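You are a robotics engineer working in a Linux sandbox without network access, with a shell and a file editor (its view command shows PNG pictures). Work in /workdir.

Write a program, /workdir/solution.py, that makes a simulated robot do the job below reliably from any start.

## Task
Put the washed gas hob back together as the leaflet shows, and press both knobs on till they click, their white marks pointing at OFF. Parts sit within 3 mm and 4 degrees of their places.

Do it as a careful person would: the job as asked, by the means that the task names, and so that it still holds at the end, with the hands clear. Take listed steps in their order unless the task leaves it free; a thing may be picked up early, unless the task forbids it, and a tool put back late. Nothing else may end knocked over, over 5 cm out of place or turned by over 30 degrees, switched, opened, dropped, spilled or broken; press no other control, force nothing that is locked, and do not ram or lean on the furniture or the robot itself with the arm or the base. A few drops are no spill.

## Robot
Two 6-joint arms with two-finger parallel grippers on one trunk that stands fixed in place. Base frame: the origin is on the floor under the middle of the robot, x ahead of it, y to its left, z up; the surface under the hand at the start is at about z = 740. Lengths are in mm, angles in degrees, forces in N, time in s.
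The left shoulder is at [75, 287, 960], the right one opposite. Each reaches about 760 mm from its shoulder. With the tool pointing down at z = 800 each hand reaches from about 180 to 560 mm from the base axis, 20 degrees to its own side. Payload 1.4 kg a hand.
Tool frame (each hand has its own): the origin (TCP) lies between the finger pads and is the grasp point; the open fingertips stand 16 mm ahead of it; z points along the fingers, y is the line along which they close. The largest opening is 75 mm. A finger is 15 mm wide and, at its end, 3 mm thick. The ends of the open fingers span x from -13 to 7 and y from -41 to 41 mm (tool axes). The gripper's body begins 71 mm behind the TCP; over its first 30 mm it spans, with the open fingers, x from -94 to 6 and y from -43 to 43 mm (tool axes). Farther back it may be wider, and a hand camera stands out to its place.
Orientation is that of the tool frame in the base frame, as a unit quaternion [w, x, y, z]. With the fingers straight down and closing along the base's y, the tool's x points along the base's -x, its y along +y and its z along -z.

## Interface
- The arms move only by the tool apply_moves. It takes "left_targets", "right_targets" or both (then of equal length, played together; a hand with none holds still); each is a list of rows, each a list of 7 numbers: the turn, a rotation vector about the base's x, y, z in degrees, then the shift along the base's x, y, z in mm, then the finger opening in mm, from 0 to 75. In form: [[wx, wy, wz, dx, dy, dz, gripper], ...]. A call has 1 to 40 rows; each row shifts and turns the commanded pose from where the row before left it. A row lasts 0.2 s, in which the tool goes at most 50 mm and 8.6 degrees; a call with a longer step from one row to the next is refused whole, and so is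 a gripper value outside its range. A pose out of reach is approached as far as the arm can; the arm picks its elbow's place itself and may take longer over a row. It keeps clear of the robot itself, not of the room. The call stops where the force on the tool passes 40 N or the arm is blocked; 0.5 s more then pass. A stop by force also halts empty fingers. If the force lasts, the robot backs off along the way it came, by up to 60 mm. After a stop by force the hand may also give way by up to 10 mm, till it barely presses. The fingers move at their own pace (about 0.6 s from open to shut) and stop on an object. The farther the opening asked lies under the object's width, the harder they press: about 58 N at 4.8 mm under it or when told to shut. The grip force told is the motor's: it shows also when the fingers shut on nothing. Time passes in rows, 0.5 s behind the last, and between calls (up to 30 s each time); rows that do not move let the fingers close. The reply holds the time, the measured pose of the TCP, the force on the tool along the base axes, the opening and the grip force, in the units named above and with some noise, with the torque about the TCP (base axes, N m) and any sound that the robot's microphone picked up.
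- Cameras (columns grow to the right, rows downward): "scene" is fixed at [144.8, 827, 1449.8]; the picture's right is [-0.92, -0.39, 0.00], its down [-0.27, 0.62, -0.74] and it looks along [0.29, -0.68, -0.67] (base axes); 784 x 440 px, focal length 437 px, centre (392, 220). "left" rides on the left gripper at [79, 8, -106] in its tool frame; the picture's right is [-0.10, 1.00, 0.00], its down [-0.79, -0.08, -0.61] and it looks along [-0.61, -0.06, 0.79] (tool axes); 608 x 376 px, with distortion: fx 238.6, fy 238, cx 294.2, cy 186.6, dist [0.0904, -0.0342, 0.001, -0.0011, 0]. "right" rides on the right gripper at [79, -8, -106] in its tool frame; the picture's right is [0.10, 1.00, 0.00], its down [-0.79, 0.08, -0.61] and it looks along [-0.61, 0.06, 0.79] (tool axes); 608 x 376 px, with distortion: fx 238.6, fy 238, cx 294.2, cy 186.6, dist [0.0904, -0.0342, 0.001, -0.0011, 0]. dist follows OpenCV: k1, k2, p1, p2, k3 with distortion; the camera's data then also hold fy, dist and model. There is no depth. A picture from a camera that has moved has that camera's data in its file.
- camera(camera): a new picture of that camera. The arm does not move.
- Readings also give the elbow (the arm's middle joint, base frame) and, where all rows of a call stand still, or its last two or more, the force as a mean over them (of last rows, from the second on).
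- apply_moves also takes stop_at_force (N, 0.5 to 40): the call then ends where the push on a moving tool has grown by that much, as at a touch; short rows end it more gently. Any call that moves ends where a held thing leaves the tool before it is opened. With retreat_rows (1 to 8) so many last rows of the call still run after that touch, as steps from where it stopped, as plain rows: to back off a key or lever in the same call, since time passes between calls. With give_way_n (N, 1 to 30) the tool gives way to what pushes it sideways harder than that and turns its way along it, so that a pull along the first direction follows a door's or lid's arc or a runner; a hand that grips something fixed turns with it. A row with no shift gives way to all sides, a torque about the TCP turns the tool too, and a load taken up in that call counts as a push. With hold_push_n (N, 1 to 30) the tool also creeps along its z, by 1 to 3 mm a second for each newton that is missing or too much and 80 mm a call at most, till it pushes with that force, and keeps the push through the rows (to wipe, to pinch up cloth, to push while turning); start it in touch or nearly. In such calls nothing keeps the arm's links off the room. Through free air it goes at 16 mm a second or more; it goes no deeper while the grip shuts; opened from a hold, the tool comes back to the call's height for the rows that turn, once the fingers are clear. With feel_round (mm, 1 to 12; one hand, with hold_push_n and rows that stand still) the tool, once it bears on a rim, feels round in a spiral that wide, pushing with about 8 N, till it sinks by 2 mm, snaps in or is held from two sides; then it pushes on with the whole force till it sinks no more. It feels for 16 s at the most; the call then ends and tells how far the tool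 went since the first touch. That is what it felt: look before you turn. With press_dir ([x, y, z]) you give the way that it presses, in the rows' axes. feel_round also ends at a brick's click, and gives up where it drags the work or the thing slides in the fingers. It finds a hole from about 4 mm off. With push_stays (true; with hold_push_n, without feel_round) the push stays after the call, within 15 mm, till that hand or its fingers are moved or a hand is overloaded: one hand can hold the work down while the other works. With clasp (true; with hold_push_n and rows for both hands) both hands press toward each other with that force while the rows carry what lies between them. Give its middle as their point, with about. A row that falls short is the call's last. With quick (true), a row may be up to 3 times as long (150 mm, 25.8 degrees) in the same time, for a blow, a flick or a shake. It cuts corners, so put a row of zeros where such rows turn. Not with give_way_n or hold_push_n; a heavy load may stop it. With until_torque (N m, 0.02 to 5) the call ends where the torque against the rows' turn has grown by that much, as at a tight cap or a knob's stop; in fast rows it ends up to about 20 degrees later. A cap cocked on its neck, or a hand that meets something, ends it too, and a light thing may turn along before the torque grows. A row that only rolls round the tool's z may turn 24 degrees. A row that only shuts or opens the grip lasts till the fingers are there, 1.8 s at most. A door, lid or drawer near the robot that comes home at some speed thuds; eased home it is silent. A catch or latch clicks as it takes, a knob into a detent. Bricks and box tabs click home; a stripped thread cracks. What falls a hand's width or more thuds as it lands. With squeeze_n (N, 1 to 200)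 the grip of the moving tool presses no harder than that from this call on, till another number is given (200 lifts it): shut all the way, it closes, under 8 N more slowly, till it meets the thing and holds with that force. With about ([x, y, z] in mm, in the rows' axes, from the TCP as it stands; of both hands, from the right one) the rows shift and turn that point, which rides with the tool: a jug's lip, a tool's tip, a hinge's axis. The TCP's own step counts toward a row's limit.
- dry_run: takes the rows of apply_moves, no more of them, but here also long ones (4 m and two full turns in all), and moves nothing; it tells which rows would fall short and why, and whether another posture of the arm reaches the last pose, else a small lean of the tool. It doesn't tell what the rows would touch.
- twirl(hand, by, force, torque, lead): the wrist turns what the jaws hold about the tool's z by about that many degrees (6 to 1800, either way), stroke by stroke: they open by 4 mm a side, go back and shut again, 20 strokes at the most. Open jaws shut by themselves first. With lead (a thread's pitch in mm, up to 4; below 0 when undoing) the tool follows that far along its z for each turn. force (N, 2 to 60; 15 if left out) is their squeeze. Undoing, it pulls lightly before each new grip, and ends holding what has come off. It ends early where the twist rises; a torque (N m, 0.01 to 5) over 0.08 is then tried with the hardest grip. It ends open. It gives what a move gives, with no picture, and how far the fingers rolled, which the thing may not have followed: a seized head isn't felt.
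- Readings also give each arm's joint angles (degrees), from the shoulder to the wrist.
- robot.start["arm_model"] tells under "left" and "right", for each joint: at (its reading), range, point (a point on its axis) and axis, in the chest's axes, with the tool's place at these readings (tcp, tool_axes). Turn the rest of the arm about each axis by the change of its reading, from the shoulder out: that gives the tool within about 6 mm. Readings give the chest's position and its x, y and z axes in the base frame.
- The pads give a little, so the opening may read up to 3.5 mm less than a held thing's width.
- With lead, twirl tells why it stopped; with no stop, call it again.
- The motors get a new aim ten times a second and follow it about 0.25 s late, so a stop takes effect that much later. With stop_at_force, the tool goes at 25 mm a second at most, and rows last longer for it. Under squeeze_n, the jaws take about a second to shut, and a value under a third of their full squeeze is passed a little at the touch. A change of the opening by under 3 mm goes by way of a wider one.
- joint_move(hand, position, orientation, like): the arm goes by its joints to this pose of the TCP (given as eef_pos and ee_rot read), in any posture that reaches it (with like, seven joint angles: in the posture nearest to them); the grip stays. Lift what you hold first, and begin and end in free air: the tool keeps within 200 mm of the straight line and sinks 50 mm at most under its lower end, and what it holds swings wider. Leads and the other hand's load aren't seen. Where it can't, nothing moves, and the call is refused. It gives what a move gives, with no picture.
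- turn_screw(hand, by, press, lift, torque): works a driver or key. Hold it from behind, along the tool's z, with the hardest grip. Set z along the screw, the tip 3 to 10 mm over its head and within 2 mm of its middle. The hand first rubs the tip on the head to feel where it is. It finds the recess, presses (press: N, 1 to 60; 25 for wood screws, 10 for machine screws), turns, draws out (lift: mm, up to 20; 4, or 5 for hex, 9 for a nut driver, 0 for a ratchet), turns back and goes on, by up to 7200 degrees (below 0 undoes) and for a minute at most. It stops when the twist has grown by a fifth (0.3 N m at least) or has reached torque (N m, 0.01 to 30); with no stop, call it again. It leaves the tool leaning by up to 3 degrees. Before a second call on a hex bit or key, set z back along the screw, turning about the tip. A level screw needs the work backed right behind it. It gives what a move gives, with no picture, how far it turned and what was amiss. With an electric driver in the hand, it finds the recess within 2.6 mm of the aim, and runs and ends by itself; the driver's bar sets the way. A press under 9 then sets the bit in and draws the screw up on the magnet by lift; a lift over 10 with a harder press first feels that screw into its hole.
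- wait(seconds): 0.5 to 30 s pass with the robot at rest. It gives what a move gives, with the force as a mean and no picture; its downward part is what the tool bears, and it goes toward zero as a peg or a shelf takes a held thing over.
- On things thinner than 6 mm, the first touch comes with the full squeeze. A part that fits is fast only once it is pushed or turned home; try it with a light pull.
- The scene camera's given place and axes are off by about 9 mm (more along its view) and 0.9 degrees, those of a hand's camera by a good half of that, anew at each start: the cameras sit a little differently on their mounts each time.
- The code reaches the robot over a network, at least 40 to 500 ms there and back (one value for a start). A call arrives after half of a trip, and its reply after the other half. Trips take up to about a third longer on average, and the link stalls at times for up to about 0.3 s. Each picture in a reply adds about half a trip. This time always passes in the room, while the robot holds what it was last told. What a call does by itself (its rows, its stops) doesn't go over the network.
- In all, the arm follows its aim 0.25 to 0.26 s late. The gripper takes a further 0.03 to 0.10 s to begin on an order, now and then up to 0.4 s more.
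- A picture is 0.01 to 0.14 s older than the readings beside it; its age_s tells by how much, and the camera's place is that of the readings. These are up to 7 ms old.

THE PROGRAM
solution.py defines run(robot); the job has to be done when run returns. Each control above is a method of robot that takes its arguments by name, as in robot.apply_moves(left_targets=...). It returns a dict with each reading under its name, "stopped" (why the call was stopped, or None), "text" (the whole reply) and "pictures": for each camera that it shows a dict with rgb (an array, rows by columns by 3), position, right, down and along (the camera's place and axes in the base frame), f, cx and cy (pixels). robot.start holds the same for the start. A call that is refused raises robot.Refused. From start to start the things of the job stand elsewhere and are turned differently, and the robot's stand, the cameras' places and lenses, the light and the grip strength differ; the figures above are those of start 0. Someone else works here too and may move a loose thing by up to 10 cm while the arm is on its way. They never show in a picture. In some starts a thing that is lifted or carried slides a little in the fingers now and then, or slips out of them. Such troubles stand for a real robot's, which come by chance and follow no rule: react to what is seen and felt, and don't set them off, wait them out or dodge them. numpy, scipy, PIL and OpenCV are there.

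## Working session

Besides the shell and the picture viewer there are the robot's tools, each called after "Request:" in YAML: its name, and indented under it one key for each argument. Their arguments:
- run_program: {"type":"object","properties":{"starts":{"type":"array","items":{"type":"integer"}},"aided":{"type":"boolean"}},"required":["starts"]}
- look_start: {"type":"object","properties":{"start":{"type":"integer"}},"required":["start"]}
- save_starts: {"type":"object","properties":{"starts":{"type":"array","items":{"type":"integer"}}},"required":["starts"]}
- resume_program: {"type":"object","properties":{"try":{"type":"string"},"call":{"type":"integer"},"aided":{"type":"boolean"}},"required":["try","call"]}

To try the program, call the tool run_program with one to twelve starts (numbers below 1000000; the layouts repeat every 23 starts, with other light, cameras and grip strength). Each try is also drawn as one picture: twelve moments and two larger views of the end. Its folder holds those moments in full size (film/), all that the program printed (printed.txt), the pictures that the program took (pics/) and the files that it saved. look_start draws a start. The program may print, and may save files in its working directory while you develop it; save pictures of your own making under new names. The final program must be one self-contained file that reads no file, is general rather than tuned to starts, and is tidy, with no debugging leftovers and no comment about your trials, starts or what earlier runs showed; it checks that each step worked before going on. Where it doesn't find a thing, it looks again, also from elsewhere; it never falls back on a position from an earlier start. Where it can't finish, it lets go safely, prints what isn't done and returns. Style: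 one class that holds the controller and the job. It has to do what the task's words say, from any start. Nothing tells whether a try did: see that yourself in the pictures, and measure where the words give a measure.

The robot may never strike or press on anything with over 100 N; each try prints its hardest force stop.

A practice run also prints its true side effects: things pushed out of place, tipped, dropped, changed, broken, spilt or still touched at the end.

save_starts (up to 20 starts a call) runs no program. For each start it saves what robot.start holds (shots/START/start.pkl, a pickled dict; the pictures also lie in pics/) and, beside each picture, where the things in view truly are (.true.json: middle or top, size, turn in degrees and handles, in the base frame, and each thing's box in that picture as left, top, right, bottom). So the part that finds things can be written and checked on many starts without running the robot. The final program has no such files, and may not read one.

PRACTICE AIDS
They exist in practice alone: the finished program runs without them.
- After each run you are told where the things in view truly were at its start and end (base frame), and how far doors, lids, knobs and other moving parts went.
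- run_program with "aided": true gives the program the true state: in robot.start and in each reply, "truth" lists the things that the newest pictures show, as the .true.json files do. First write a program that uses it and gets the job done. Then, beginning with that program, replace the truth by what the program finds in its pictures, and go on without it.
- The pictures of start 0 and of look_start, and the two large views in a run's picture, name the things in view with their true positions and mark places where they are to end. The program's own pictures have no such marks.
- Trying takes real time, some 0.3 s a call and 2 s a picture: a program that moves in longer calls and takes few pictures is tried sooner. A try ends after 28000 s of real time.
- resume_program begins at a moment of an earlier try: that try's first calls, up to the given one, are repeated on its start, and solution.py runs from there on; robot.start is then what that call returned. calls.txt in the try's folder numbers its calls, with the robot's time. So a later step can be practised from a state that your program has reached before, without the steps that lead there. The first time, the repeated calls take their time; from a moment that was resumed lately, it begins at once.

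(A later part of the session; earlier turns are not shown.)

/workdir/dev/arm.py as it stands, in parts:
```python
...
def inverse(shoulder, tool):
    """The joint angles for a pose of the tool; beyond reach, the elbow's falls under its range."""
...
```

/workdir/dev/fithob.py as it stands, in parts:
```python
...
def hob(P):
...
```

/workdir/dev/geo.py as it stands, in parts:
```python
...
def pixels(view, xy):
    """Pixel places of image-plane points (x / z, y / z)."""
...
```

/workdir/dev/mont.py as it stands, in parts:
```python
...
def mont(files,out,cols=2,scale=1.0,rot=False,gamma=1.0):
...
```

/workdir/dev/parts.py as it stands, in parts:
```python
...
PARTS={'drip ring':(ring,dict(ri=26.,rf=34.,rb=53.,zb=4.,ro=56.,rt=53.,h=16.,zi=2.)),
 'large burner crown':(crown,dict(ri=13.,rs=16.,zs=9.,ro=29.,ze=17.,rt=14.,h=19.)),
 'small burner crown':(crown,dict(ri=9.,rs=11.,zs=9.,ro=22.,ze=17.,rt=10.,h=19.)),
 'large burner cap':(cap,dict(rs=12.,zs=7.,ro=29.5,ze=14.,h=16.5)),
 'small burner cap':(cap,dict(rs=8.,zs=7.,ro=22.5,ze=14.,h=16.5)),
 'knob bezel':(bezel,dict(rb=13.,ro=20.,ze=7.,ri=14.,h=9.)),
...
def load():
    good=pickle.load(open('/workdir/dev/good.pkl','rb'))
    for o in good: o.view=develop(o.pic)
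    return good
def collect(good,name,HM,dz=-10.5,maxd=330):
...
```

```bash
cd /workdir; cat dev/arm.py; cat dev/parts.py; cat dev/fithob.py; cat dev/fitfinger.py
```

```text
from geo import *
# ---------------------------------------------------------------- the arms

DOWN = np.diag([-1.0, 1.0, -1.0])
SHOULDER_OFFSET, UPPER_ARM, FOREARM, FOREARM_CRANK, WRIST = 20.0, 264.0, 252.2, np.radians(13.76), 74.0
WRIST_TO_TCP = np.array([44.0, 0.0, 167.0])
JOINT_LOW, JOINT_HIGH = np.radians([[-100, -30, 14, -88, -88, -118], [100, 118, 168, 88, 88, 118]])


def facing(azimuth, tilt=0.0, roll=0.0):
    """The tool's axes: pointing down, then rolled sideways, tilted forward and swung to the azimuth."""
    a, t, r = np.radians([azimuth, tilt, roll])
    return rot([0, 0, a]) @ rot([r, 0, 0]) @ rot([0, -t, 0]) @ DOWN


def forward(shoulder, q):
    """The tool's pose at joint angles q (swing, shoulder, elbow, pitch, roll, twist)."""
    bends = np.array([q[1], q[1] + q[2] - FOREARM_CRANK, q[1] + q[2] + q[3]])
    links = np.array([UPPER_ARM, FOREARM, WRIST])
    swing = rot([0, 0, q[0]])
    axes = swing @ rot([0, bends[2] - np.pi, 0]) @ rot([q[4], 0, 0]) @ rot([0, 0, q[5]]) @ DOWN
    wrist = swing @ [SHOULDER_OFFSET + links @ np.sin(bends), 0, links @ np.cos(bends)]
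    return pose(shoulder + wrist + axes @ WRIST_TO_TCP, axes)


def inverse(shoulder, tool):
    """The joint angles for a pose of the tool; beyond reach, the elbow's falls under its range."""
    x, y, z = tool[:3, 3] - tool[:3, :3] @ WRIST_TO_TCP - shoulder
    swing = np.arctan2(y, x)
    m = rot([0, 0, -swing]) @ tool[:3, :3] @ DOWN
    pitch = np.pi + np.arctan2(m[0, 2], m[2, 2])
    out, up = np.hypot(x, y) - SHOULDER_OFFSET - WRIST * np.sin(pitch), z - WRIST * np.cos(pitch)
    cosine = (out * out + up * up - UPPER_ARM ** 2 - FOREARM ** 2) / (2 * UPPER_ARM * FOREARM)
    bend = np.arccos(np.clip(cosine, -1, 1))
    lift = np.arctan2(out, up) - np.arctan2(FOREARM * np.sin(bend), UPPER_ARM + FOREARM * np.cos(bend))
    elbow = bend + FOREARM_CRANK - max(cosine - 1, 0)
    return np.array([swing, lift, elbow, pitch - lift - elbow, -np.arcsin(m[1, 2]), np.arctan2(m[1, 0], m[1, 1])])
import sys; sys.path.insert(0,'/workdir/dev')
from fithob import *
def ring(P): return solid(lathe(BLACK,[(P['ri'],0),(P['rf'],0),(P['rb'],P['zb']),(P['ro'],P['h']),(P['rt'],P['h']),(P['rt']-2,P['zb']+2),(P['ri'],P['zi']),(P['ri'],0)]))
def crown(P): return solid(lathe(BRASS,[(P['ri'],0),(P['rs'],0),(P['rs'],P['zs']),(P['ro'],P['zs']),(P['ro'],P['ze']),(P['rt'],P['h']),(P['ri'],P['h']-1),(P['ri'],0)],faint=(2,5)))
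def cap(P): return solid(lathe(BLACK,[(0,0),(P['rs'],0),(P['rs'],P['zs']),(P['ro'],P['zs']),(P['ro'],P['ze']),(P['ro']*.6,P['h']-.7),(0,P['h'])],faint=(2,)))
def bezel(P): return solid(lathe(METAL,[(P['rb'],0),(P['ro'],0),(P['ro'],P['ze']),(P['ri'],P['h']),(P['rb'],0)]))
def knob(P): return solid(lathe(BLACK,[(0,0),(P['ro'],0),(P['rt'],P['ze']),(0,P['ze'])]),box(BLACK,(-P['w'],P['w']),(P['y0'],P['y1']),(P['ze'],P['h']),pitch=1.5),box(WHITE,(-P['mw'],P['mw']),(P['m0'],P['m1']),(P['h']-.2,P['h']+.3),pitch=1.2))
def support(P):
    B=[]
    for k in range(4):
        B+=[box(BLACK,(-P['o'],P['o']),(P['i'],P['o']),(P['z0'],P['z1']),90*k,pitch=4),box(BLACK,(-P['fw'],P['fw']),(P['f0'],P['f1']),(P['fz'],P['h']),90*k),
            lathe(BLACK,[(0,0),(P['fr']-1.5,0),(P['fr'],2),(P['fr'],P['z0'])],apply(pose(yaw=90*k),(P['s'],P['s'],0))[:2],faint=(3,))]
    return solid(*B)
PARTS={'drip ring':(ring,dict(ri=26.,rf=34.,rb=53.,zb=4.,ro=56.,rt=53.,h=16.,zi=2.)),
 'large burner crown':(crown,dict(ri=13.,rs=16.,zs=9.,ro=29.,ze=17.,rt=14.,h=19.)),
 'small burner crown':(crown,dict(ri=9.,rs=11.,zs=9.,ro=22.,ze=17.,rt=10.,h=19.)),
 'large burner cap':(cap,dict(rs=12.,zs=7.,ro=29.5,ze=14.,h=16.5)),
 'small burner cap':(cap,dict(rs=8.,zs=7.,ro=22.5,ze=14.,h=16.5)),
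 'knob bezel':(bezel,dict(rb=13.,ro=20.,ze=7.,ri=14.,h=9.)),
 'hob knob':(knob,dict(ro=16.,rt=15.,ze=18.,w=5.,y0=-15.,y1=18.,h=29.,mw=2.5,m0=5.,m1=17.)),
 'pan support':(support,dict(o=70.,i=63.,z0=28.,z1=36.,fw=2.5,f0=35.,f1=70.,fz=36.,h=50.,fr=4.,s=66.5))}
def load():
    good=pickle.load(open('/workdir/dev/good.pkl','rb'))
    for o in good: o.view=develop(o.pic)
    return good
def collect(good,name,HM,dz=-10.5,maxd=330):
    mk,P=PARTS[name]; R=[]; m=mk(P); yaws={}
    for o in good:
        for t in o.truth or []:
            if t['name']!=name: continue
            oth=hand(o)+[(HM,o.place)]; best=None
            for dy in (range(0,360,30) if name=='hob knob' else [0]):
                w=pose((*t['centre'][:2],740+dz),yaw=t['yaw']+dy); p=o.place@inv(o.hp)@w
                if np.linalg.norm(p[:3,3])>maxd: break
                e=visible_edges(o.view,m,p,oth); e0=visible_edges(o.view,m,p,[])
                if len(e.points)<40 or len(e.points)<.8*len(e0.points) or not in_frame(o.view,pixels(o.view,p[:2,3]/p[2,3]),25): break
                pr=spread((3,3,1),(.3,.3,15)); f=fit(o.view,m,p,pr,oth,reaches=(7,5,3,3,2))
                if best is None or f.share>best.share: best=SimpleNamespace(view=o.view,place=f.place,anchor=p,prior=pr,others=oth,share=f.share,dy=dy,t=t,o=o)
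            if best: R.append(best)
    R.sort(key=lambda r:np.linalg.norm(r.place[:3,3])); return R
import sys; sys.path.insert(0,'/workdir/dev')
from util import *
import fitfinger
from fitfinger import fingers,BODY
FP=fitfinger.P; FP.update(zt=18.45,yt=2.6,z1=-8.8,y1=7.44,z2=-44.4,y2=22.36,y3=24.15,xb=-48.5,yb=1.5,xm=-6.13)
P=dict(H=45.,W=190.,D=122.5,bx=95.,by=38.,s=67.,sr=10.,si=6.5,sh=6.,br=23.,bh=18.,bl=16.,bs=12.,ky=-88.,kr=13.,kt=12.,kh=6.,pr=3.,ph=73.,ty=-57.,bc=1.5)
def hob(P):
    H=P['H']; B=[box(PLATE,(-P['W'],P['W']),(-P['D'],P['D']),(0,H),pitch=9.1)]
    for sg,bore in((-1,P['bl']),(1,P['bs'])):
        x=sg*P['bx']; t=H+P['bh']
        B.append(lathe(METAL,[(P['br'],H),(P['br'],t-P['bc']),(P['br']-P['bc'],t),(bore+1,t),(bore,t-1),(bore,H)],(x,P['by']),faint=(2,3,5)))
        B.append(lathe(METAL,[(P['kr'],H),(P['kt'],H+P['kh']),(0,H+P['kh'])],(x,P['ky'])))
        B.append(lathe(BRASS,[(P['pr'],H+P['kh']),(P['pr'],P['ph']),(0,P['ph'])],(x,P['ky'])))
        for a in(-1,1):
            for b in(-1,1):
                B.append(lathe(BLACK,[(P['sr'],H),(P['sr'],H+P['sh']),(P['si'],H+P['sh']),(P['si'],H)],(x+a*P['s'],P['by']+b*P['s'])))
    return solid(*B)
def Adj(place):
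    c=inv(place); return np.array([offset(c,inv(nudged(place,e*1e-5)))/1e-5 for e in np.eye(6)]).T
def mount(L):
    o=L[-1]; rgb=np.percentile([x.pic['rgb'] for x in L if x.width>74],70,axis=0); a=inv(o.cam)@o.tool; Ad=Adj(a)
    return fit(develop({**o.pic,'rgb':rgb}),fingers(FP,75),a,Ad.T@spread(4,.2)@Ad,[(BODY,a)],reaches=(16,10,6,4,3,2)).place
def hand(o): return [(fingers(FP,o.width),o.mount),(BODY,o.mount)]
def search(view,m,place,others,span=30):
    # coarse search over camera turns
    e=visible_edges(view,m,place,others)
    if len(e.points)<20: return place
    dark=cv2.GaussianBlur(view.grey,(0,0),2); gx,gy=cv2.Sobel(dark,5,1,0),cv2.Sobel(dark,5,0,1)
    best=[]
    for roll in(-4,-2,0,2,4):
        p=pose(turn=rot([0,0,np.radians(roll)]))@place
        xy,n,_=flatten(p,e.points,e.tangents); k=e.sense!=0; xy,n,s=xy[k],n[k],e.sense[k]
        g=np.arange(-span,span+1,2.); D=np.stack(np.meshgrid(g,g),-1).reshape(-1,2)/view.f[0]
        uv=pixels(view,xy[None]+D[:,None]+xy[None]*(D@xy.T)[...,None])
        sc=np.tanh((sample(gx,uv)*n[:,0]+sample(gy,uv)*n[:,1])*s/40).sum(1); i=sc.argmax()
        best.append((sc[i],pose(turn=rot([-D[i,1],D[i,0],0]))@p))
    return max(best,key=lambda b:b[0])[1]
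def gethob(runs,P):
    obs=[]; m=hob(P)
    for run,hp in runs:
        A=loadlog(run)
        for h in('left','right'):
            L=[o for o in A if o.hand==h]; M=mount(L)
            for o in L:
                o.mount=M; o.run=run; o.hp=hp; o.anchor=M@inv(o.tool)@hp; o.others=hand(o); Ad=Adj(o.anchor); o.prior=Ad.T@spread(15,5)@Ad
                f=fit(o.view,m,o.anchor,o.prior,o.others,reaches=(10,7,5,3,3,2),start=search(o.view,m,o.anchor,o.others)); o.place=f.place; o.share=f.share; o.count=f.count;o.info=f.info
                obs.append(o)
    return obs
RUNS=[('006_start11',pose((572,15,740),yaw=-91)),('006_start18',pose((573,0,740),yaw=-84)),('005_start17',pose((418,102,740),yaw=-84)),('004_start17',pose((418,102,740),yaw=-84))]
if __name__=='__main__':
    obs=gethob(RUNS,P); print(np.histogram([o.share for o in obs],10,(0,1))[0])
    good=[o for o in obs if o.share>.35 and o.count>90]; print(len(good),len(obs))
    bundle(hob,P,[k for k in P if k not in('ty','W','bc')],good[::2],iters=5,reach=3)
    bundle(hob,P,[k for k in P if k not in('ty','W','bc')],good[::2],iters=4,reach=2)
    pickle.dump(P,open('/workdir/dev/hobP.pkl','wb'))
    mont([draw(o.view,[(hob(P),o.place)],o.others,k=3,crop=False)[400:,200:-200] for o in good[::2][-6:-4]],'/tmp/a.png',1)
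import sys; sys.path.insert(0,'/workdir/dev')
from util import *
P=dict(X=6.,xt=-3.,zt=17.,yt=2.2,z1=-9.,y1=6.,z2=-44.,y2=23.,y3=24.,xb=-50.,yb=2.5,xm=-6.,zm=16.)
def fingers(P,w):
    B=[]
    for s in(1,-1):
        X=P['X']; f=lambda L:[(x,s*(y+w/2),z) for x,y,z in L]
        B.append(hull(HAND,f([(X,0,P['zt']),(X,P['yt'],P['zt']),(P['xm'],0,P['zt']-1),(X,P['y1'],P['z1']),(X,0,P['z1']),(-20,1,0)])))
        B.append(hull(HAND,f([(P['xm'],0,P['zt']-1),(X,P['y1'],P['z1']),(X,0,P['z1']),(X,P['y2'],P['z2']),(X,P['y3'],-57),(X,3,-57),(P['xb'],P['yb'],-21),(-66,3,-36),(-66,3,-57)])))
    return solid(*B)
BODY=solid(box(HAND,(-94,7),(-66,66),(-100,-55),pitch=500/6))
if __name__=='__main__':
    obs=[]
    for run in('006_start11','006_start18'):
        A=loadlog(run)
        for h in('left','right'):
            L=[o for o in A if o.hand==h]
            o=L[-1]; rgb=np.percentile([x.pic['rgb'] for x in L if x.width>74],70,axis=0)
            obs.append(SimpleNamespace(view=develop({**o.pic,'rgb':rgb}),place=inv(o.cam)@o.tool))
    for s in range(25):
        d=pickle.load(open(f'/workdir/shots/{s}/start.pkl','rb'))
        for h in('left','right'):
            tool=pose(d[h+'_eef_pos'],Rotation.from_quat(np.roll(d[h+'_ee_rot'],-1)).as_matrix())
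            obs.append(SimpleNamespace(view=develop(d['pictures'][h]),place=inv(campose(d['pictures'][h]))@tool))
    for o in obs:
        o.anchor=o.place.copy(); 
        # prior about the camera's own origin
        c=inv(o.place); Ad=np.array([offset(c,inv(nudged(o.place,e*1e-5)))/1e-5 for e in np.eye(6)]).T
        o.prior=Ad.T@spread(3,.3)@Ad
        o.place=fit(o.view,fingers(P,75),o.place,o.prior,[(BODY,o.place)],reaches=(16,10,6,4,3)).place
        o.others=lambda o:[(BODY,o.place)]
    bundle(lambda P:fingers(P,75),P,['zt','yt','z1','y1','z2','y2','y3','xb','yb','xm'],obs,iters=6)
    E=np.array([offset(inv(o.anchor),inv(o.place)) for o in obs if o.share>.6]); E[:,3:]*=57.3
    T=np.array([inv(o.place)[:3,3]-inv(o.anchor)[:3,3] for o in obs if o.share>.6])
    print(len(E),E.mean(0).round(2),E.std(0).round(2),'in tool axes',T.mean(0).round(2),T.std(0).round(2))
    mont(fitsize([draw(o.view,[(fingers(P,75),o.place)],[(BODY,o.place)]) for o in obs[:4]],800,330),'/tmp/a.png',2)
```

```bash
cd /workdir; cat dev/util.py; cat dev/mont.py; cat solution.py; python -c "
import pickle
print({k:round(v,2) for k,v in pickle.load(open('dev/hobP.pkl','rb')).items()})
for k,v in pickle.load(open('dev/partsP.pkl','rb')).items(): print(k,{a:round(b,2) for a,b in v.items()})
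"; ls runs/006_start11 | head; ls runs/006_start11/pics | wc -l
```

```text
import sys,pickle,json,glob,cv2,numpy as np
sys.path.insert(0,'/workdir/dev')
from geo import *
from mont import mont
def campose(p): 
    u,_,vt=np.linalg.svd(np.array([p['right'],p['down'],p['along']]).T); return pose(p['position'],u@vt)
def loadlog(run):
    L=pickle.load(open(f'/workdir/runs/{run}/log.pkl','rb')); out=[]; last=None
    for r in L:
        if 't' in r: last=r
        for h,p in r['pictures'].items():
            if h!='scene':
                out.append(SimpleNamespace(hand=h,pic=p,view=develop(p),cam=campose(p),q=np.radians(np.array(last[h+'_joint angles'])[[0,1,3,4,5,6]]),width=last[h+'_gripper_width'],
                  tool=pose(last[h+'_eef_pos'],Rotation.from_quat(np.roll(last[h+'_ee_rot'],-1)).as_matrix()),truth=r.get('truth'),read=last))
    return out
def draw(view,things,others=(),k=3,crop=True,gamma=.6,allp=False,pad=12):
    im=(255*np.clip(view.rgb/200,0,1)**gamma).astype('u1')[...,::-1].copy()
    im=cv2.resize(im,None,fx=k,fy=k,interpolation=cv2.INTER_CUBIC); U=[]
    for i,(m,p) in enumerate(things):
        oth=list(others)+[t for j,t in enumerate(things) if j!=i]
        e=visible_edges(view,m,p,oth)
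        if not len(e.points): continue
        uv=pixels(view,flatten(p,e.points,e.tangents)[0]); U.append(uv)
        for (u,v),s in zip(uv,e.sense):
            cv2.circle(im,(int((u+.5)*k*8-4),int((v+.5)*k*8-4)),int(max(8,k*np.ptp(uv,axis=0).max()/40)),(0,255,0) if s else (255,0,255),-1,shift=3)
    if crop and U:
        U=np.vstack(U); a=np.maximum(U.min(0)-pad,0).astype(int)*k; b=(U.max(0)+pad).astype(int)*k; im=im[a[1]:b[1],a[0]:b[0]]
    return im[::-1,::-1].copy()
def fitsize(ims,w,h):
    return [cv2.resize(i,None,fx=min(w/i.shape[1],h/i.shape[0]),fy=min(w/i.shape[1],h/i.shape[0]),interpolation=cv2.INTER_AREA) for i in ims]
def bundle(make,P,free,obs,iters=6,reach=2,verbose=True):
    """obs: list of namespaces view, place, prior, anchor, others. Fits dims P[free] and each pose."""
    for it in range(iters):
        m=make(P); ms=[make({**P,k:P[k]+.003}) for k in free]
        H=np.eye(len(free))*.5; g=np.zeros(len(free)); tot=0;cnt=0
        for o in obs:
            oth=o.others(o) if callable(o.others) else o.others
            f=fit(o.view,m,o.anchor,o.prior,oth,reaches=(reach+1,reach),start=o.place); o.place=f.place; o.share=f.share
            e=visible_edges(o.view,m,o.place,oth)
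            if len(e.points)<8: continue
            found,n,w=match_edges(o.view,e,o.place,reach)
            err,J=edge_errors(o.view,o.place,e.points,found,n); eye=inv(o.place)[:3,3]; N=len(edges_of(m,eye)[0]); D=[]
            for mk in ms:
                pk=edges_of(mk,eye)[0]
                D.append(np.clip((err-edge_errors(o.view,o.place,pk[e.index],found,n)[0])/.003,-20,20) if len(pk)==N else 0*err)
            D=np.array(D).T; w=w/(1+(err/(.35*reach))**2)**2
            J=np.c_[J,e.sense]
            A=J.T@(J*w[:,None])+np.pad(o.prior,(0,1)); A[6,6]+=25; B=J.T@(D*w[:,None]); b=J.T@(w*err)+np.r_[o.prior@offset(o.place,o.anchor),0]
            H+=D.T@(D*w[:,None])-B.T@np.linalg.solve(A,B); g+=D.T@(w*err)-B.T@np.linalg.solve(A,b); tot+=(w*err**2).sum(); cnt+=w.sum()
        d=np.linalg.solve(H,g)
        for k,x in zip(free,d): P[k]+=float(np.clip(1.3*x,-1.5,1.5))
    if verbose: print('rms %.2f'%np.sqrt(tot/cnt),' '.join(f'{k}={P[k]:.2f}({s*.5:.2f})' for k,s in zip(free,np.sqrt(np.diag(np.linalg.inv(H))))),'shares'," ".join("%.2f"%o.share for o in obs[:30]))
    return P
import sys,cv2,numpy as np
def mont(files,out,cols=2,scale=1.0,rot=False,gamma=1.0):
    ims=[]
    for f in files:
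        im=cv2.imread(f) if isinstance(f,str) else f
        if rot: im=im[::-1,::-1]
        im=cv2.resize(im,None,fx=scale,fy=scale,interpolation=cv2.INTER_CUBIC if scale>=1 else cv2.INTER_AREA)
        if gamma!=1: im=(255*(im/255.)**gamma).astype(np.uint8)
        if isinstance(f,str): cv2.putText(im,f.split('/')[-1][:-4],(3,14),0,0.5,(0,255,255),1)
        ims.append(im)
    h=max(i.shape[0] for i in ims);w=max(i.shape[1] for i in ims)
    ims=[np.pad(i,((0,h-i.shape[0]),(0,w-i.shape[1]),(0,0))) for i in ims]
    while len(ims)%cols: ims.append(ims[0]*0)
    cv2.imwrite(out,np.vstack([np.hstack(ims[r:r+cols]) for r in range(0,len(ims),cols)]))
if __name__=='__main__':
    mont(sys.argv[5:],sys.argv[1],int(sys.argv[2]),float(sys.argv[3]),gamma=float(sys.argv[4]),rot=True)
import sys,pickle; sys.path.insert(0,'/workdir/dev')
from arm import *
def run(robot):
    h='left'; sh=np.array([60,300,960.]); rd=lambda r:pose(r[h+'_eef_pos'],Rotation.from_quat(np.roll(r[h+'_ee_rot'],-1)).as_matrix())
    S=SimpleNamespace(cmd=rd(robot.start),log=[])
    def go(T,still=1,**k):
        w=np.degrees(rotvec(T[:3,:3]@S.cmd[:3,:3].T)); d=T[:3,3]-S.cmd[:3,3]; n=int(max(np.linalg.norm(d)/35,np.linalg.norm(w)/7))+1
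        r=robot.apply_moves(left_targets=[[*map(float,w/n),*map(float,d/n),75]]*n+[[0]*6+[75]]*still,**k); S.cmd=T
        S.log.append((T,rd(r),r)); return r
    robot.apply_moves(right_targets=[[0,0,0,0,-30,0,75]]*4)
    for p,t in(((620,100,900),40),((430,150,900),10)):
        T=pose(p,facing(-15,t)); go(T); q=inverse(sh,T)
        for k in range(3): go(T)
        for step in [1]*1+[.2]*5+[-.2]*14+[.4]*7+[-.1]*2+[-1.5]+[-.1]*5:
            q=q+np.radians(step)*np.array([1,1,-1,1,1,1]); go(forward(sh,q))
    rng=np.random.default_rng(1)
    for i in range(30):
        t=rng.uniform(5,45); T=pose((400+t*5+rng.uniform(-60,10),rng.uniform(100,350),rng.uniform(870,930)),facing(rng.uniform(-30,10),t)); go(T,2)
    pickle.dump(S.log,open('log.pkl','wb'))
{'H': 39.6, 'W': 190.16, 'D': 122.22, 'bx': 94.64, 'by': 36.72, 's': 67.16, 'sr': 9.48, 'si': 5.17, 'sh': 6.54, 'br': 24.36, 'bh': 19.35, 'bl': 16.46, 'bs': 11.75, 'ky': -87.41, 'kr': 12.65, 'kt': 11.25, 'kh': 7.05, 'pr': 3.04, 'ph': 61.69, 'ty': -57.0, 'bc': 1.5}
drip ring {'ri': 24.96, 'rf': 34.0, 'rb': 53.0, 'zb': 4.0, 'ro': 56.94, 'rt': 53.0, 'h': 15.76, 'zi': -0.04}
large burner crown {'ri': 13.12, 'rs': 16.0, 'zs': 11.85, 'ro': 29.27, 'ze': 20.19, 'rt': 14.0, 'h': 23.01}
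small burner crown {'ri': 8.96, 'rs': 11.0, 'zs': 12.19, 'ro': 22.3, 'ze': 21.21, 'rt': 10.0, 'h': 22.24}
large burner cap {'rs': 12.0, 'zs': 7.48, 'ro': 29.47, 'ze': 14.49, 'h': 16.5}
small burner cap {'rs': 8.0, 'zs': 8.09, 'ro': 22.55, 'ze': 14.45, 'h': 16.5}
knob bezel {'rb': 15.34, 'ro': 19.17, 'ze': 10.94, 'ri': 13.1, 'h': 10.91}
hob knob {'ro': 16.83, 'rt': 15.83, 'ze': 17.22, 'w': 4.77, 'y0': -14.7, 'y1': 14.93, 'h': 30.0, 'mw': 2.31, 'm0': 1.77, 'm1': 13.71}
pan support {'o': 70.35, 'i': 62.91, 'z0': 25.36, 'z1': 33.67, 'fw': 3.08, 'f0': 34.93, 'f1': 69.97, 'fz': 35.56, 'h': 49.68, 'fr': 3.93, 's': 66.65}
calls.txt
film
film.png
log.pkl
pics
printed.txt
solution.py
134
```

View /workdir/start0/pics/000_scene.png

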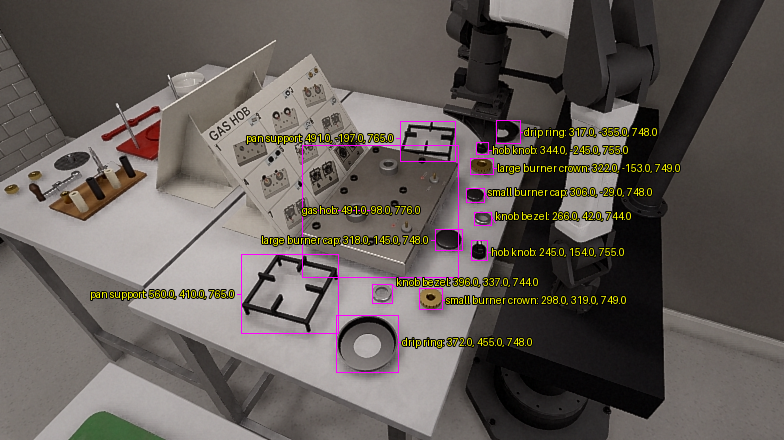

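```bash
cd /workdir; cat > /tmp/v.py <<'E'
import sys; sys.path.insert(0,'/workdir/dev')
from parts import *
good=load(); HP=pickle.load(open('dev/hobP.pkl','rb')); HM=hob(HP)
PP=pickle.load(open('dev/partsP.pkl','rb'))
ims=[]
for name in ['drip ring']:
    PARTS[name]=(PARTS[name][0],PP[name])
    R=collect(good,name,HM)
    print(name,len(R),[(int(np.linalg.norm(r.place[:3,3])),round(r.share,2)) for r in R[:12]])
    for r in R[:6]:
        uv=pixels(r.view,r.place[:2,3]/r.place[2,3]).astype(int); s=int(75*240/r.place[2,3])+10
        im=(255*np.clip(r.view.rgb/200,0,1)**.6).astype('u1')[...,::-1]
        im=im[max(uv[1]-s,0):uv[1]+s,max(uv[0]-s,0):uv[0]+s][::-1,::-1]
        ims.append(cv2.resize(im,(500,int(500*im.shape[0]/im.shape[1])),interpolation=cv2.INTER_CUBIC))
mont(ims,'/tmp/a.png',3)
E
python /tmp/v.py; ls runs/002_start1 runs/002_start1/film | head -40
```

```text
drip ring 2 [(195, np.float64(0.9)), (330, np.float64(0.78))]
runs/002_start1:
picsls: cannot access 'runs/002_start1/film': No such file or directory
```

View /tmp/a.png

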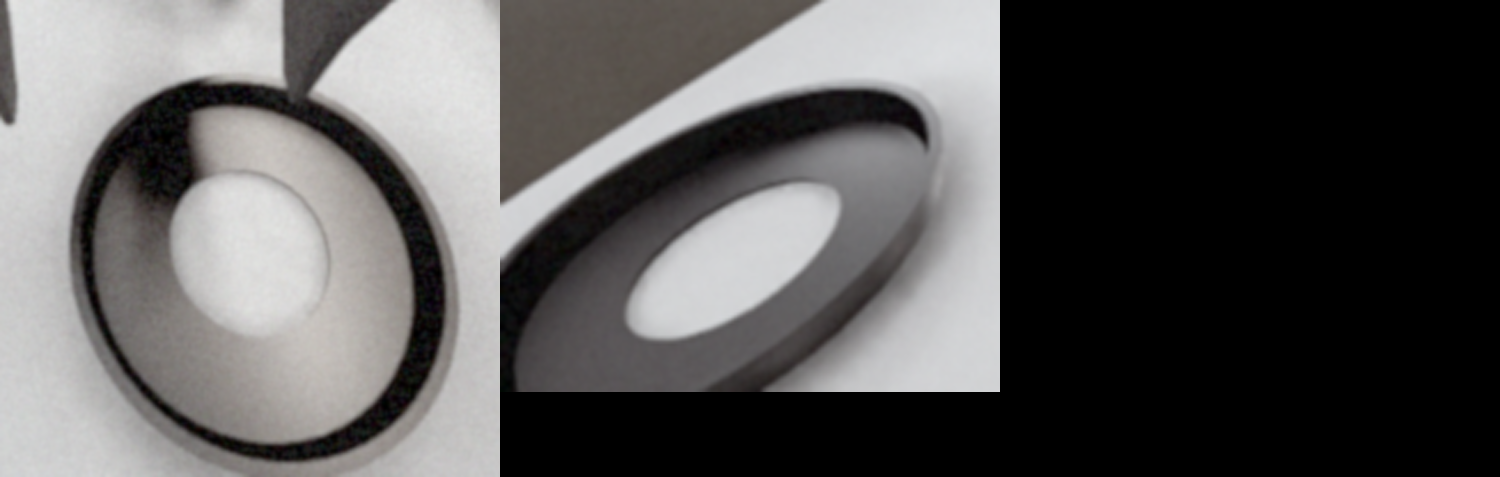

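```bash
cd /workdir; cat > /tmp/v.py <<'E'
import sys,pickle; sys.path.insert(0,'/workdir/dev')
from arm import *
np.set_printoptions(precision=2,suppress=True,linewidth=160)
L=pickle.load(open('runs/007_start21/log.pkl','rb')); sh=np.array([60,300,960.])
C=np.degrees([inverse(sh,l[0]) for l in L]); R=np.degrees([inverse(sh,l[1]) for l in L])
for i in range(0,39): print(i,'%.1f'%L[i][2]['t'],'dc %.1f'%(C[i]-C[i-1])[0],(R[i]-R[i-1]),(C[i]-R[i]),np.array(L[i][2]['left_ft_force']))
print(L[5][2]['text'])
E
python /tmp/v.py
```

```text
0 5.1 dc -22.8 [-22.06  22.73 -35.77   6.05  17.58  25.27] [-0.43  0.63 -0.2  -0.51  0.42  0.19] [-5.9  3.  -0.6]
1 6.2 dc 0.0 [-0.01  0.01 -0.04  0.03  0.01  0.01] [-0.42  0.62 -0.16 -0.54  0.41  0.18] [-4.7  1.9 -0.4]
2 7.3 dc 0.0 [-0.01  0.04 -0.07  0.03  0.    0.01] [-0.41  0.58 -0.09 -0.57  0.4   0.18] [-5.   1.  -1.3]
3 8.4 dc 0.0 [-0.01  0.01 -0.02  0.01  0.01  0.01] [-0.4   0.57 -0.07 -0.58  0.4   0.17] [-5.2  2.4  0. ]
4 9.5 dc 1.0 [ 0.35  0.88 -0.74  0.27  0.92  1.07] [ 0.25  0.69 -0.33  0.14  0.48  0.1 ] [-4.   0.5 -0.9]
5 10.6 dc 0.2 [ 0.16  0.18 -0.1   0.1   0.38 -0.04] [ 0.29  0.71 -0.43  0.24  0.3   0.34] [-4.6  1.6 -0.4]
6 11.6 dc 0.2 [ 0.32  0.1  -0.09  0.02  0.06  0.16] [ 0.18  0.81 -0.54  0.42  0.44  0.38] [-5.2  1.7 -0.3]
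7 12.7 dc 0.2 [ 0.14  0.51 -0.78  0.49  0.47  0.2 ] [0.24 0.5  0.04 0.12 0.17 0.38] [0.8 0.2 1.8]
8 13.8 dc 0.2 [ 0.17 -0.05  0.14 -0.1  -0.03  0.08] [ 0.26  0.75 -0.3   0.42  0.4   0.5 ] [-0.3 -0.1 -0.6]
9 14.9 dc 0.2 [ 0.08  0.27 -0.16  0.35  0.39  0.43] [ 0.38  0.69 -0.34  0.28  0.21  0.27] [-5.7  1.2 -0.1]
10 16.0 dc -0.2 [-0.11  0.04 -0.13  0.09  0.03 -0.02] [ 0.29  0.44 -0.02 -0.01 -0.02  0.09] [-1.7  0.2 -0.4]
11 17.1 dc -0.2 [ 0.03 -0.02  0.02 -0.02 -0.16 -0.09] [ 0.06  0.27  0.16 -0.19 -0.06 -0.01] [ 0.1 -0.2  0.3]
12 18.2 dc -0.2 [-0.12 -0.05  0.16 -0.24  0.1   0.07] [-0.02  0.12  0.2  -0.15 -0.36 -0.28] [ 2.  -0.1  0.7]
13 19.3 dc -0.2 [-0.08 -0.05  0.18 -0.15 -0.25 -0.44] [-0.14 -0.03  0.22 -0.2  -0.31 -0.04] [ 2.9 -0.9  1.2]
14 20.4 dc -0.2 [-0.14  0.06 -0.19  0.16  0.19  0.07] [-0.2  -0.29  0.61 -0.55 -0.7  -0.31] [2.4 0.2 0.1]
15 21.4 dc -0.2 [-0.19 -0.04  0.58 -0.63 -0.31 -0.08] [-0.21 -0.46  0.23 -0.12 -0.59 -0.43] [ 2.4 -0.4  0.2]
16 22.5 dc -0.2 [-0.05 -0.07  0.51 -0.37 -0.39 -0.41] [-0.36 -0.59 -0.08  0.05 -0.39 -0.22] [ 4.5 -1.8  0.9]
17 23.6 dc -0.2 [-0.24  0.03  0.13 -0.19 -0.18 -0.07] [-0.33 -0.82 -0.01  0.05 -0.42 -0.36] [ 4.7 -1.1  0.5]
18 24.7 dc -0.2 [-0.15 -0.18  0.31 -0.31 -0.25 -0.27] [-0.38 -0.84 -0.13  0.15 -0.37 -0.29] [ 4.  -0.9  0. ]
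19 25.8 dc -0.2 [-0.27  0.15 -0.36  0.29 -0.22 -0.13] [-0.31 -1.19  0.43 -0.34 -0.35 -0.36] [ 1.1  0.  -1.1]
20 26.9 dc -0.2 [-0.12 -0.03  0.06 -0.08 -0.11 -0.1 ] [-0.39 -1.36  0.58 -0.47 -0.44 -0.45] [ 2.5 -1.  -0.5]
21 27.9 dc -0.2 [-0.36 -0.4   0.57 -0.55 -0.05 -0.4 ] [-0.23 -1.15  0.21 -0.11 -0.59 -0.26] [ 1.5 -0.1 -0.7]
22 29.0 dc -0.2 [-0.13  0.09 -0.29  0.26 -0.41 -0.2 ] [-0.3  -1.44  0.69 -0.57 -0.38 -0.26] [ 0.7 -0.4 -0.4]
23 30.1 dc -0.2 [-0.22 -0.09  0.12 -0.09 -0.23 -0.2 ] [-0.28 -1.55  0.78 -0.68 -0.35 -0.26] [-1.4  0.1 -1.6]
24 31.2 dc 0.4 [ 0.16 -0.19  0.12 -0.13  0.12  0.03] [-0.04 -0.96  0.25 -0.14 -0.07  0.11] [ 4.7 -2.5  0.9]
25 32.3 dc 0.4 [ 0.13  0.09 -0.07  0.02  0.24  0.14] [ 0.22 -0.65 -0.07  0.24  0.09  0.37] [ 3.7 -1.4  0.2]
26 33.4 dc 0.4 [ 0.4  -0.03 -0.34  0.77  0.17  0.43] [ 0.22 -0.22 -0.13 -0.13  0.32  0.34] [-3.6  1.  -2.5]
27 34.5 dc 0.4 [ 0.5  -0.   -0.47  0.29  0.07  0.21] [ 0.12  0.18 -0.06 -0.02  0.65  0.53] [-3.4  1.   0.2]
28 35.6 dc 0.4 [ 0.39  0.11 -0.31  0.3   0.52  0.53] [ 0.13  0.48 -0.15  0.08  0.53  0.4 ] [-0.9 -0.1 -0.4]
29 36.7 dc 0.4 [ 0.4   0.05 -0.    0.05  0.44  0.31] [ 0.13  0.83 -0.54  0.43  0.49  0.5 ] [-6.2  1.2 -1. ]
30 37.8 dc 0.4 [ 0.29  0.7  -0.79  0.66  0.39  0.35] [ 0.24  0.53 -0.15  0.17  0.5   0.55] [-4.9  1.4 -1.3]
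31 38.9 dc -0.1 [ 0.03 -0.02  0.04 -0.05 -0.12  0.02] [ 0.12  0.45 -0.09  0.11  0.52  0.43] [-4.5  2.7  0.2]
32 39.9 dc -0.1 [-0.05  0.07 -0.15  0.11  0.17  0.11] [ 0.06  0.28  0.16 -0.1   0.25  0.22] [-1.8  0.6 -0.3]
33 41.0 dc -1.5 [-1.08 -0.2   2.13 -1.71 -0.67 -0.74] [-0.35 -1.02 -0.47  0.11 -0.58 -0.54] [ 4.3 -1.  -0.2]
34 42.1 dc -0.1 [-0.22 -0.02  0.05 -0.03  0.02 -0.52] [-0.23 -1.1  -0.42  0.04 -0.7  -0.12] [ 1.2 -0.2 -1.4]
35 43.2 dc -0.1 [-0.03 -0.   -0.08  0.   -0.44  0.06] [-0.3  -1.2  -0.24 -0.06 -0.36 -0.28] [ 0.1  0.7 -0.4]
36 44.3 dc -0.1 [-0.04 -0.19  0.12 -0.03  0.04  0.02] [-0.36 -1.11 -0.26 -0.12 -0.5  -0.4 ] [ 0.7  0.1 -1.3]
37 45.4 dc -0.1 [-0.22 -0.26 -0.22 -0.16 -0.08 -0.16] [-0.24 -0.96  0.06 -0.07 -0.52 -0.33] [ 4.6 -1.8  0.5]
38 46.4 dc -0.1 [-0.02 -0.07  0.15 -0.14 -0.13 -0.07] [-0.32 -0.98  0.01 -0.03 -0.48 -0.36] [ 4.7 -1.3 -0.1]
t: 10.6
left_eef_pos: [622.8, 111.1, 898.2]
left_ee_rot: [0.335, 0.106, 0.935, -0.036]
left_ft_force: [-4.6, 1.6, -0.4]
left_ft_torque: [-0.05, 0.02, -0.05]
left_gripper_width: 75.0
left_grip_force: 0.0
left_joint angles: [19.4, 50.6, 0.0, 56.7, 33.5, 94.3, 4.9]
left_elbow: [271.0, 226.0, 1127.0]
right_eef_pos: [364.2, -334.7, 976.8]
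right_ee_rot: [-0.002, 0.001, 1.0, 0.003]
right_ft_force: [0.8, 0.2, 0.0]
right_ft_torque: [-0.05, 0.01, -0.03]
right_gripper_width: 75.0
right_grip_force: 0.1
right_joint angles: [-5.9, 17.3, 0.0, 85.3, 77.6, 89.7, -5.8]
right_elbow: [157.9, -309.9, 1212.0]
left joints allow a turn about the tool's z of: [120.0, -110.0]
chest position: [0.0, -0.0, 959.9]
chest axes: [[1.0, 0.0, 0.0], [0.0, 1.0, 0.0], [0.0, 0.0, 1.0]]
```

```bash
cd /workdir; cat > /tmp/v.py <<'E'
import sys,pickle; sys.path.insert(0,'/workdir/dev')
from arm import *
np.set_printoptions(precision=1,suppress=True,linewidth=160)
L=pickle.load(open('runs/007_start21/log.pkl','rb')); sh=np.array([60,300,960.])
J=np.array([l[2]['left_joint angles'] for l in L])
for i in list(range(1,31))+list(range(39,66)): print(i,(J[i]-J[i-1])[[0,1,3,4,5,6]],'dcmd',L[i][0][:3,3]-L[i-1][0][:3,3],'dread',L[i][1][:3,3]-L[i-1][1][:3,3],'lag',L[i][0][:3,3]-L[i][1][:3,3])
print([l[2]['left_ee_rot'] for l in L[:4]])
E
python /tmp/v.py
```

```text
1 [0. 0. 0. 0. 0. 0.] dcmd [0. 0. 0.] dread [ 0.  -0.1  0.1] lag [ 0.8 -3.8 -4. ]
2 [0. 0. 0. 0. 0. 0.] dcmd [0. 0. 0.] dread [ 0.1 -0.1  0. ] lag [ 0.7 -3.7 -4. ]
3 [0. 0. 0. 0. 0. 0.] dcmd [0. 0. 0.] dread [ 0.  -0.1  0. ] lag [ 0.7 -3.6 -4. ]
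4 [-0.3  0.9 -0.7  0.2  0.8  1. ] dcmd [ 3.4 12.1 -5.5] dread [ 2.8  4.8 -4.5] lag [ 1.3  3.7 -5. ]
5 [-0.2  0.2 -0.2  0.2  0.4  0. ] dcmd [ 0.6  2.4 -1.1] dread [ 0.7  2.7 -1.3] lag [ 1.2  3.4 -4.8]
6 [-0.3  0.1 -0.1  0.   0.   0.1] dcmd [ 0.6  2.4 -1.1] dread [ 1.2  3.1 -0.5] lag [ 0.6  2.8 -5.4]
7 [-0.2  0.4 -0.6  0.4  0.5  0.2] dcmd [ 0.6  2.4 -1.1] dread [ 1.5  2.3 -1. ] lag [-0.3  2.9 -5.5]
8 [-0.1  0.1 -0.1  0.  -0.1  0.2] dcmd [ 0.6  2.4 -1.1] dread [ 0.4  1.6 -0.2] lag [-0.1  3.7 -6.4]
9 [-0.1  0.3 -0.1  0.4  0.5  0.4] dcmd [ 0.6  2.4 -1.1] dread [-0.4  1.9 -2.3] lag [ 0.9  4.3 -5.2]
10 [ 0.1 -0.1  0.   0.   0.   0. ] dcmd [-0.6 -2.4  1.1] dread [-0.2 -1.   0.2] lag [ 0.5  2.8 -4.3]
11 [ 0.   0.   0.   0.   0.  -0.1] dcmd [-0.6 -2.4  1.1] dread [ 0.  -0.1  0.1] lag [-0.1  0.5 -3.3]
12 [ 0.1  0.   0.1 -0.2 -0.1 -0.1] dcmd [-0.6 -2.4  1.1] dread [ 0.  -1.1  0. ] lag [-0.7 -0.8 -2.2]
13 [ 0.1  0.   0.1 -0.1 -0.2 -0.2] dcmd [-0.6 -2.4  1.1] dread [-0.5 -1.1 -0.4] lag [-0.8 -2.2 -0.7]
14 [0.1 0.  0.  0.  0.1 0. ] dcmd [-0.6 -2.4  1.1] dread [-0.2 -0.9  0.3] lag [-1.2 -3.7  0.1]
15 [ 0.2  0.   0.4 -0.5 -0.3 -0.1] dcmd [-0.6 -2.4  1.1] dread [-0.8 -2.7 -2.1] lag [-1.1 -3.4  3.3]
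16 [ 0.1 -0.1  0.5 -0.4 -0.3 -0.4] dcmd [-0.7 -2.4  1.1] dread [-1.  -1.1 -1.9] lag [-0.7 -4.8  6.3]
17 [ 0.2  0.   0.2 -0.2 -0.1  0. ] dcmd [-0.7 -2.4  1.1] dread [-0.8 -2.8 -0.8] lag [-0.6 -4.4  8.2]
18 [ 0.1  0.   0.  -0.1 -0.4 -0.4] dcmd [-0.7 -2.4  1.1] dread [-0.6 -2.   0.4] lag [-0.7 -4.8  8.9]
19 [ 0.3 -0.1  0.1  0.  -0.1 -0.1] dcmd [-0.7 -2.4  1.1] dread [-0.9 -3.2  0.2] lag [-0.5 -4.   9.8]
20 [ 0.1  0.   0.   0.  -0.2  0. ] dcmd [-0.7 -2.4  1.1] dread [-0.4 -1.4  0.1] lag [-0.8 -5.  10.8]
21 [ 0.4 -0.2  0.2 -0.3  0.  -0.5] dcmd [-0.7 -2.4  1.1] dread [-1.  -3.4  1.5] lag [-0.5 -4.  10.4]
22 [ 0.1 -0.1  0.   0.  -0.3 -0.1] dcmd [-0.7 -2.4  1.1] dread [-0.7 -2.3  0.4] lag [-0.6 -4.1 11.1]
23 [ 0.3  0.   0.   0.  -0.3 -0.3] dcmd [-0.8 -2.4  1.1] dread [-1.  -2.6  0.3] lag [-0.3 -3.9 11.9]
24 [-0.2 -0.2  0.2 -0.2  0.   0. ] dcmd [ 1.5  4.8 -2.2] dread [0.9 1.8 1.4] lag [ 0.3 -0.9  8.3]
25 [-0.2  0.   0.   0.   0.3  0.2] dcmd [ 1.4  4.8 -2.2] dread [ 0.8  1.8 -0.4] lag [0.9 2.1 6.5]
26 [-0.4  0.1 -0.4  0.7  0.2  0.3] dcmd [ 1.4  4.8 -2.2] dread [0.1 4.6 0.9] lag [2.2 2.3 3.4]
27 [-0.5  0.  -0.6  0.4  0.1  0.3] dcmd [ 1.3  4.8 -2.2] dread [2.5 4.6 2.5] lag [ 1.   2.6 -1.3]
28 [-0.3  0.  -0.1  0.1  0.6  0.6] dcmd [ 1.3  4.9 -2.2] dread [1.7 4.9 0.4] lag [ 0.6  2.5 -3.9]
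29 [-0.5  0.1 -0.1  0.3  0.4  0.3] dcmd [ 1.2  4.9 -2.2] dread [ 1.4  5.  -0.5] lag [ 0.4  2.4 -5.6]
30 [-0.3  0.7 -0.8  0.6  0.2  0.3] dcmd [ 1.2  4.9 -2.2] dread [ 1.1  3.7 -3.2] lag [ 0.5  3.6 -4.6]
39 [  1.5 -20.3  25.9  23.7  -1.9   2.2] dcmd [-189.3   52.4   -1.1] dread [-187.6   49.4    6.4] lag [-2.1 -1.6  2.3]
40 [0. 0. 0. 0. 0. 0.] dcmd [0. 0. 0.] dread [-0.1  0.  -0.1] lag [-2.  -1.6  2.4]
41 [0. 0. 0. 0. 0. 0.] dcmd [0. 0. 0.] dread [-0.1  0.   0. ] lag [-1.9 -1.6  2.4]
42 [0. 0. 0. 0. 0. 0.] dcmd [0. 0. 0.] dread [ 0.  -0.1  0. ] lag [-1.9 -1.5  2.4]
43 [-0.4  0.1  0.1  0.7  0.2  1. ] dcmd [ 3.1  8.6 -2.3] dread [-1.9  4.1 -0.6] lag [3.1 3.  0.7]
44 [-0.5  0.  -0.2  0.3  0.   0. ] dcmd [ 0.6  1.7 -0.5] dread [0.6 3.6 0.2] lag [3.1 1.1 0. ]
45 [0.  0.  0.  0.  0.4 0.3] dcmd [ 0.6  1.7 -0.5] dread [0.4 0.5 0.2] lag [ 3.3  2.3 -0.6]
46 [-0.3  0.3 -0.4  0.2  0.   0.1] dcmd [ 0.6  1.7 -0.5] dread [1.6 1.6 0. ] lag [ 2.3  2.4 -1.1]
47 [-0.1  0.5 -0.5  0.4  0.2  0.2] dcmd [ 0.6  1.7 -0.5] dread [ 0.9  1.5 -1. ] lag [ 2.   2.7 -0.5]
48 [-0.4  0.   0.   0.   0.2  0.2] dcmd [ 0.6  1.7 -0.5] dread [ 0.8  2.2 -0.2] lag [ 1.8  2.2 -0.8]
49 [ 0.1  0.  -0.1  0.   0.   0.2] dcmd [-0.6 -1.7  0.5] dread [-0.2 -0.3  0.2] lag [ 1.4  0.8 -0.5]
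50 [ 0.1  0.1  0.   0.   0.  -0.1] dcmd [-0.6 -1.7  0.5] dread [ 0.5 -0.7  0. ] lag [ 0.3 -0.3 -0.1]
51 [ 0.1 -0.1  0.   0.   0.  -0.1] dcmd [-0.6 -1.7  0.5] dread [-0.4 -1.2  0. ] lag [ 0.1 -0.8  0.4]
52 [ 0.1  0.   0.1 -0.3  0.   0. ] dcmd [-0.6 -1.7  0.5] dread [ 0.3 -0.8 -0.4] lag [-0.8 -1.7  1.2]
53 [ 0.   0.   0.  -0.1 -0.2 -0.4] dcmd [-0.6 -1.7  0.5] dread [ 0.3 -0.2  0.2] lag [-1.7 -3.2  1.5]
54 [0.4 0.  0.  0.  0.  0. ] dcmd [-0.6 -1.7  0.5] dread [-0.7 -2.1 -0.1] lag [-1.6 -2.9  2.1]
55 [ 0.1  0.   0.1 -0.1  0.  -0.2] dcmd [-0.6 -1.7  0.5] dread [-0.6 -1.   0. ] lag [-1.6 -3.6  2.5]
56 [ 0.2 -0.2  0.4 -0.4 -0.2 -0.1] dcmd [-0.6 -1.7  0.5] dread [-0.7 -2.2 -1.3] lag [-1.5 -3.1  4.3]
57 [ 0.1 -0.2  0.2 -0.1 -0.6 -0.7] dcmd [-0.6 -1.7  0.5] dread [-1.2 -1.   0.7] lag [-1.  -3.8  4. ]
58 [ 0.1  0.   0.   0.  -0.2 -0.2] dcmd [-0.6 -1.7  0.5] dread [-0.4 -1.3  0.3] lag [-1.2 -4.2  4.2]
59 [ 0.4 -0.4  0.4 -0.2  0.   0. ] dcmd [-0.7 -1.7  0.5] dread [-1.5 -1.9  0.8] lag [-0.4 -4.   3.9]
60 [ 0.1  0.   0.   0.  -0.2 -0.2] dcmd [-0.7 -1.7  0.5] dread [-0.4 -1.5  0.2] lag [-0.6 -4.2  4.1]
61 [ 0.2  0.   0.   0.  -0.2 -0.1] dcmd [-0.7 -1.7  0.5] dread [-0.5 -1.6  0. ] lag [-0.8 -4.3  4.6]
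62 [ 0.3 -0.6  0.5 -0.7 -0.1 -0.2] dcmd [-0.7 -1.7  0.5] dread [-0.2 -2.5  1.4] lag [-1.3 -3.5  3.7]
63 [-0.2  0.1  0.   0.   0.   0. ] dcmd [ 1.3  3.4 -0.9] dread [0.7 1.3 0. ] lag [-0.6 -1.4  2.7]
64 [-0.1  0.  -0.1  0.2  0.1  0.1] dcmd [ 1.3  3.4 -0.9] dread [-0.2  1.3 -0.2] lag [0.9 0.7 2. ]
65 [-0.3  0.  -0.6  0.7  0.1  0.5] dcmd [ 1.3  3.4 -0.9] dread [0.4 2.1 2.2] lag [ 1.8  2.  -1.1]
[[0.338, 0.122, 0.932, -0.046], [0.338, 0.122, 0.932, -0.046], [0.338, 0.122, 0.932, -0.046], [0.338, 0.122, 0.932, -0.046]]
```

```bash
cd /workdir; cat > /tmp/v.py <<'E'
import sys; sys.path.insert(0,'/workdir/dev')
from parts import *
good=load(); HP=pickle.load(open('dev/hobP.pkl','rb')); HM=hob(HP)
PP=pickle.load(open('dev/partsP.pkl','rb'))
ims=[]
for name,n in [('knob bezel',12),('hob knob',6),('large burner crown',3),('large burner cap',3)]:
    PARTS[name]=(PARTS[name][0],PP[name])
    R=collect(good,name,HM)
    for r in R[::max(1,len(R)//n)][:n]:
        uv=pixels(r.view,r.place[:2,3]/r.place[2,3]).astype(int); s=int(45*240/r.place[2,3])+6
        im=(255*np.clip(r.view.rgb/200,0,1)**.7).astype('u1')[...,::-1]
        im=im[max(uv[1]-s,0):uv[1]+s,max(uv[0]-s,0):uv[0]+s][::-1,::-1]
        ims.append(cv2.resize(im,(240,240),interpolation=cv2.INTER_CUBIC))
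mont(ims,'/tmp/a.png',6)
mont([f'shots/{s}/pics/000_left.png' for s in range(25)],'/tmp/b.png',5,.5,rot=True)
E
python /tmp/v.py; ls shots/0/pics
```

```text
000_left.json
000_left.png
000_left.true.json
000_right.json
000_right.png
000_right.true.json
000_scene.json
000_scene.png
000_scene.true.json
```

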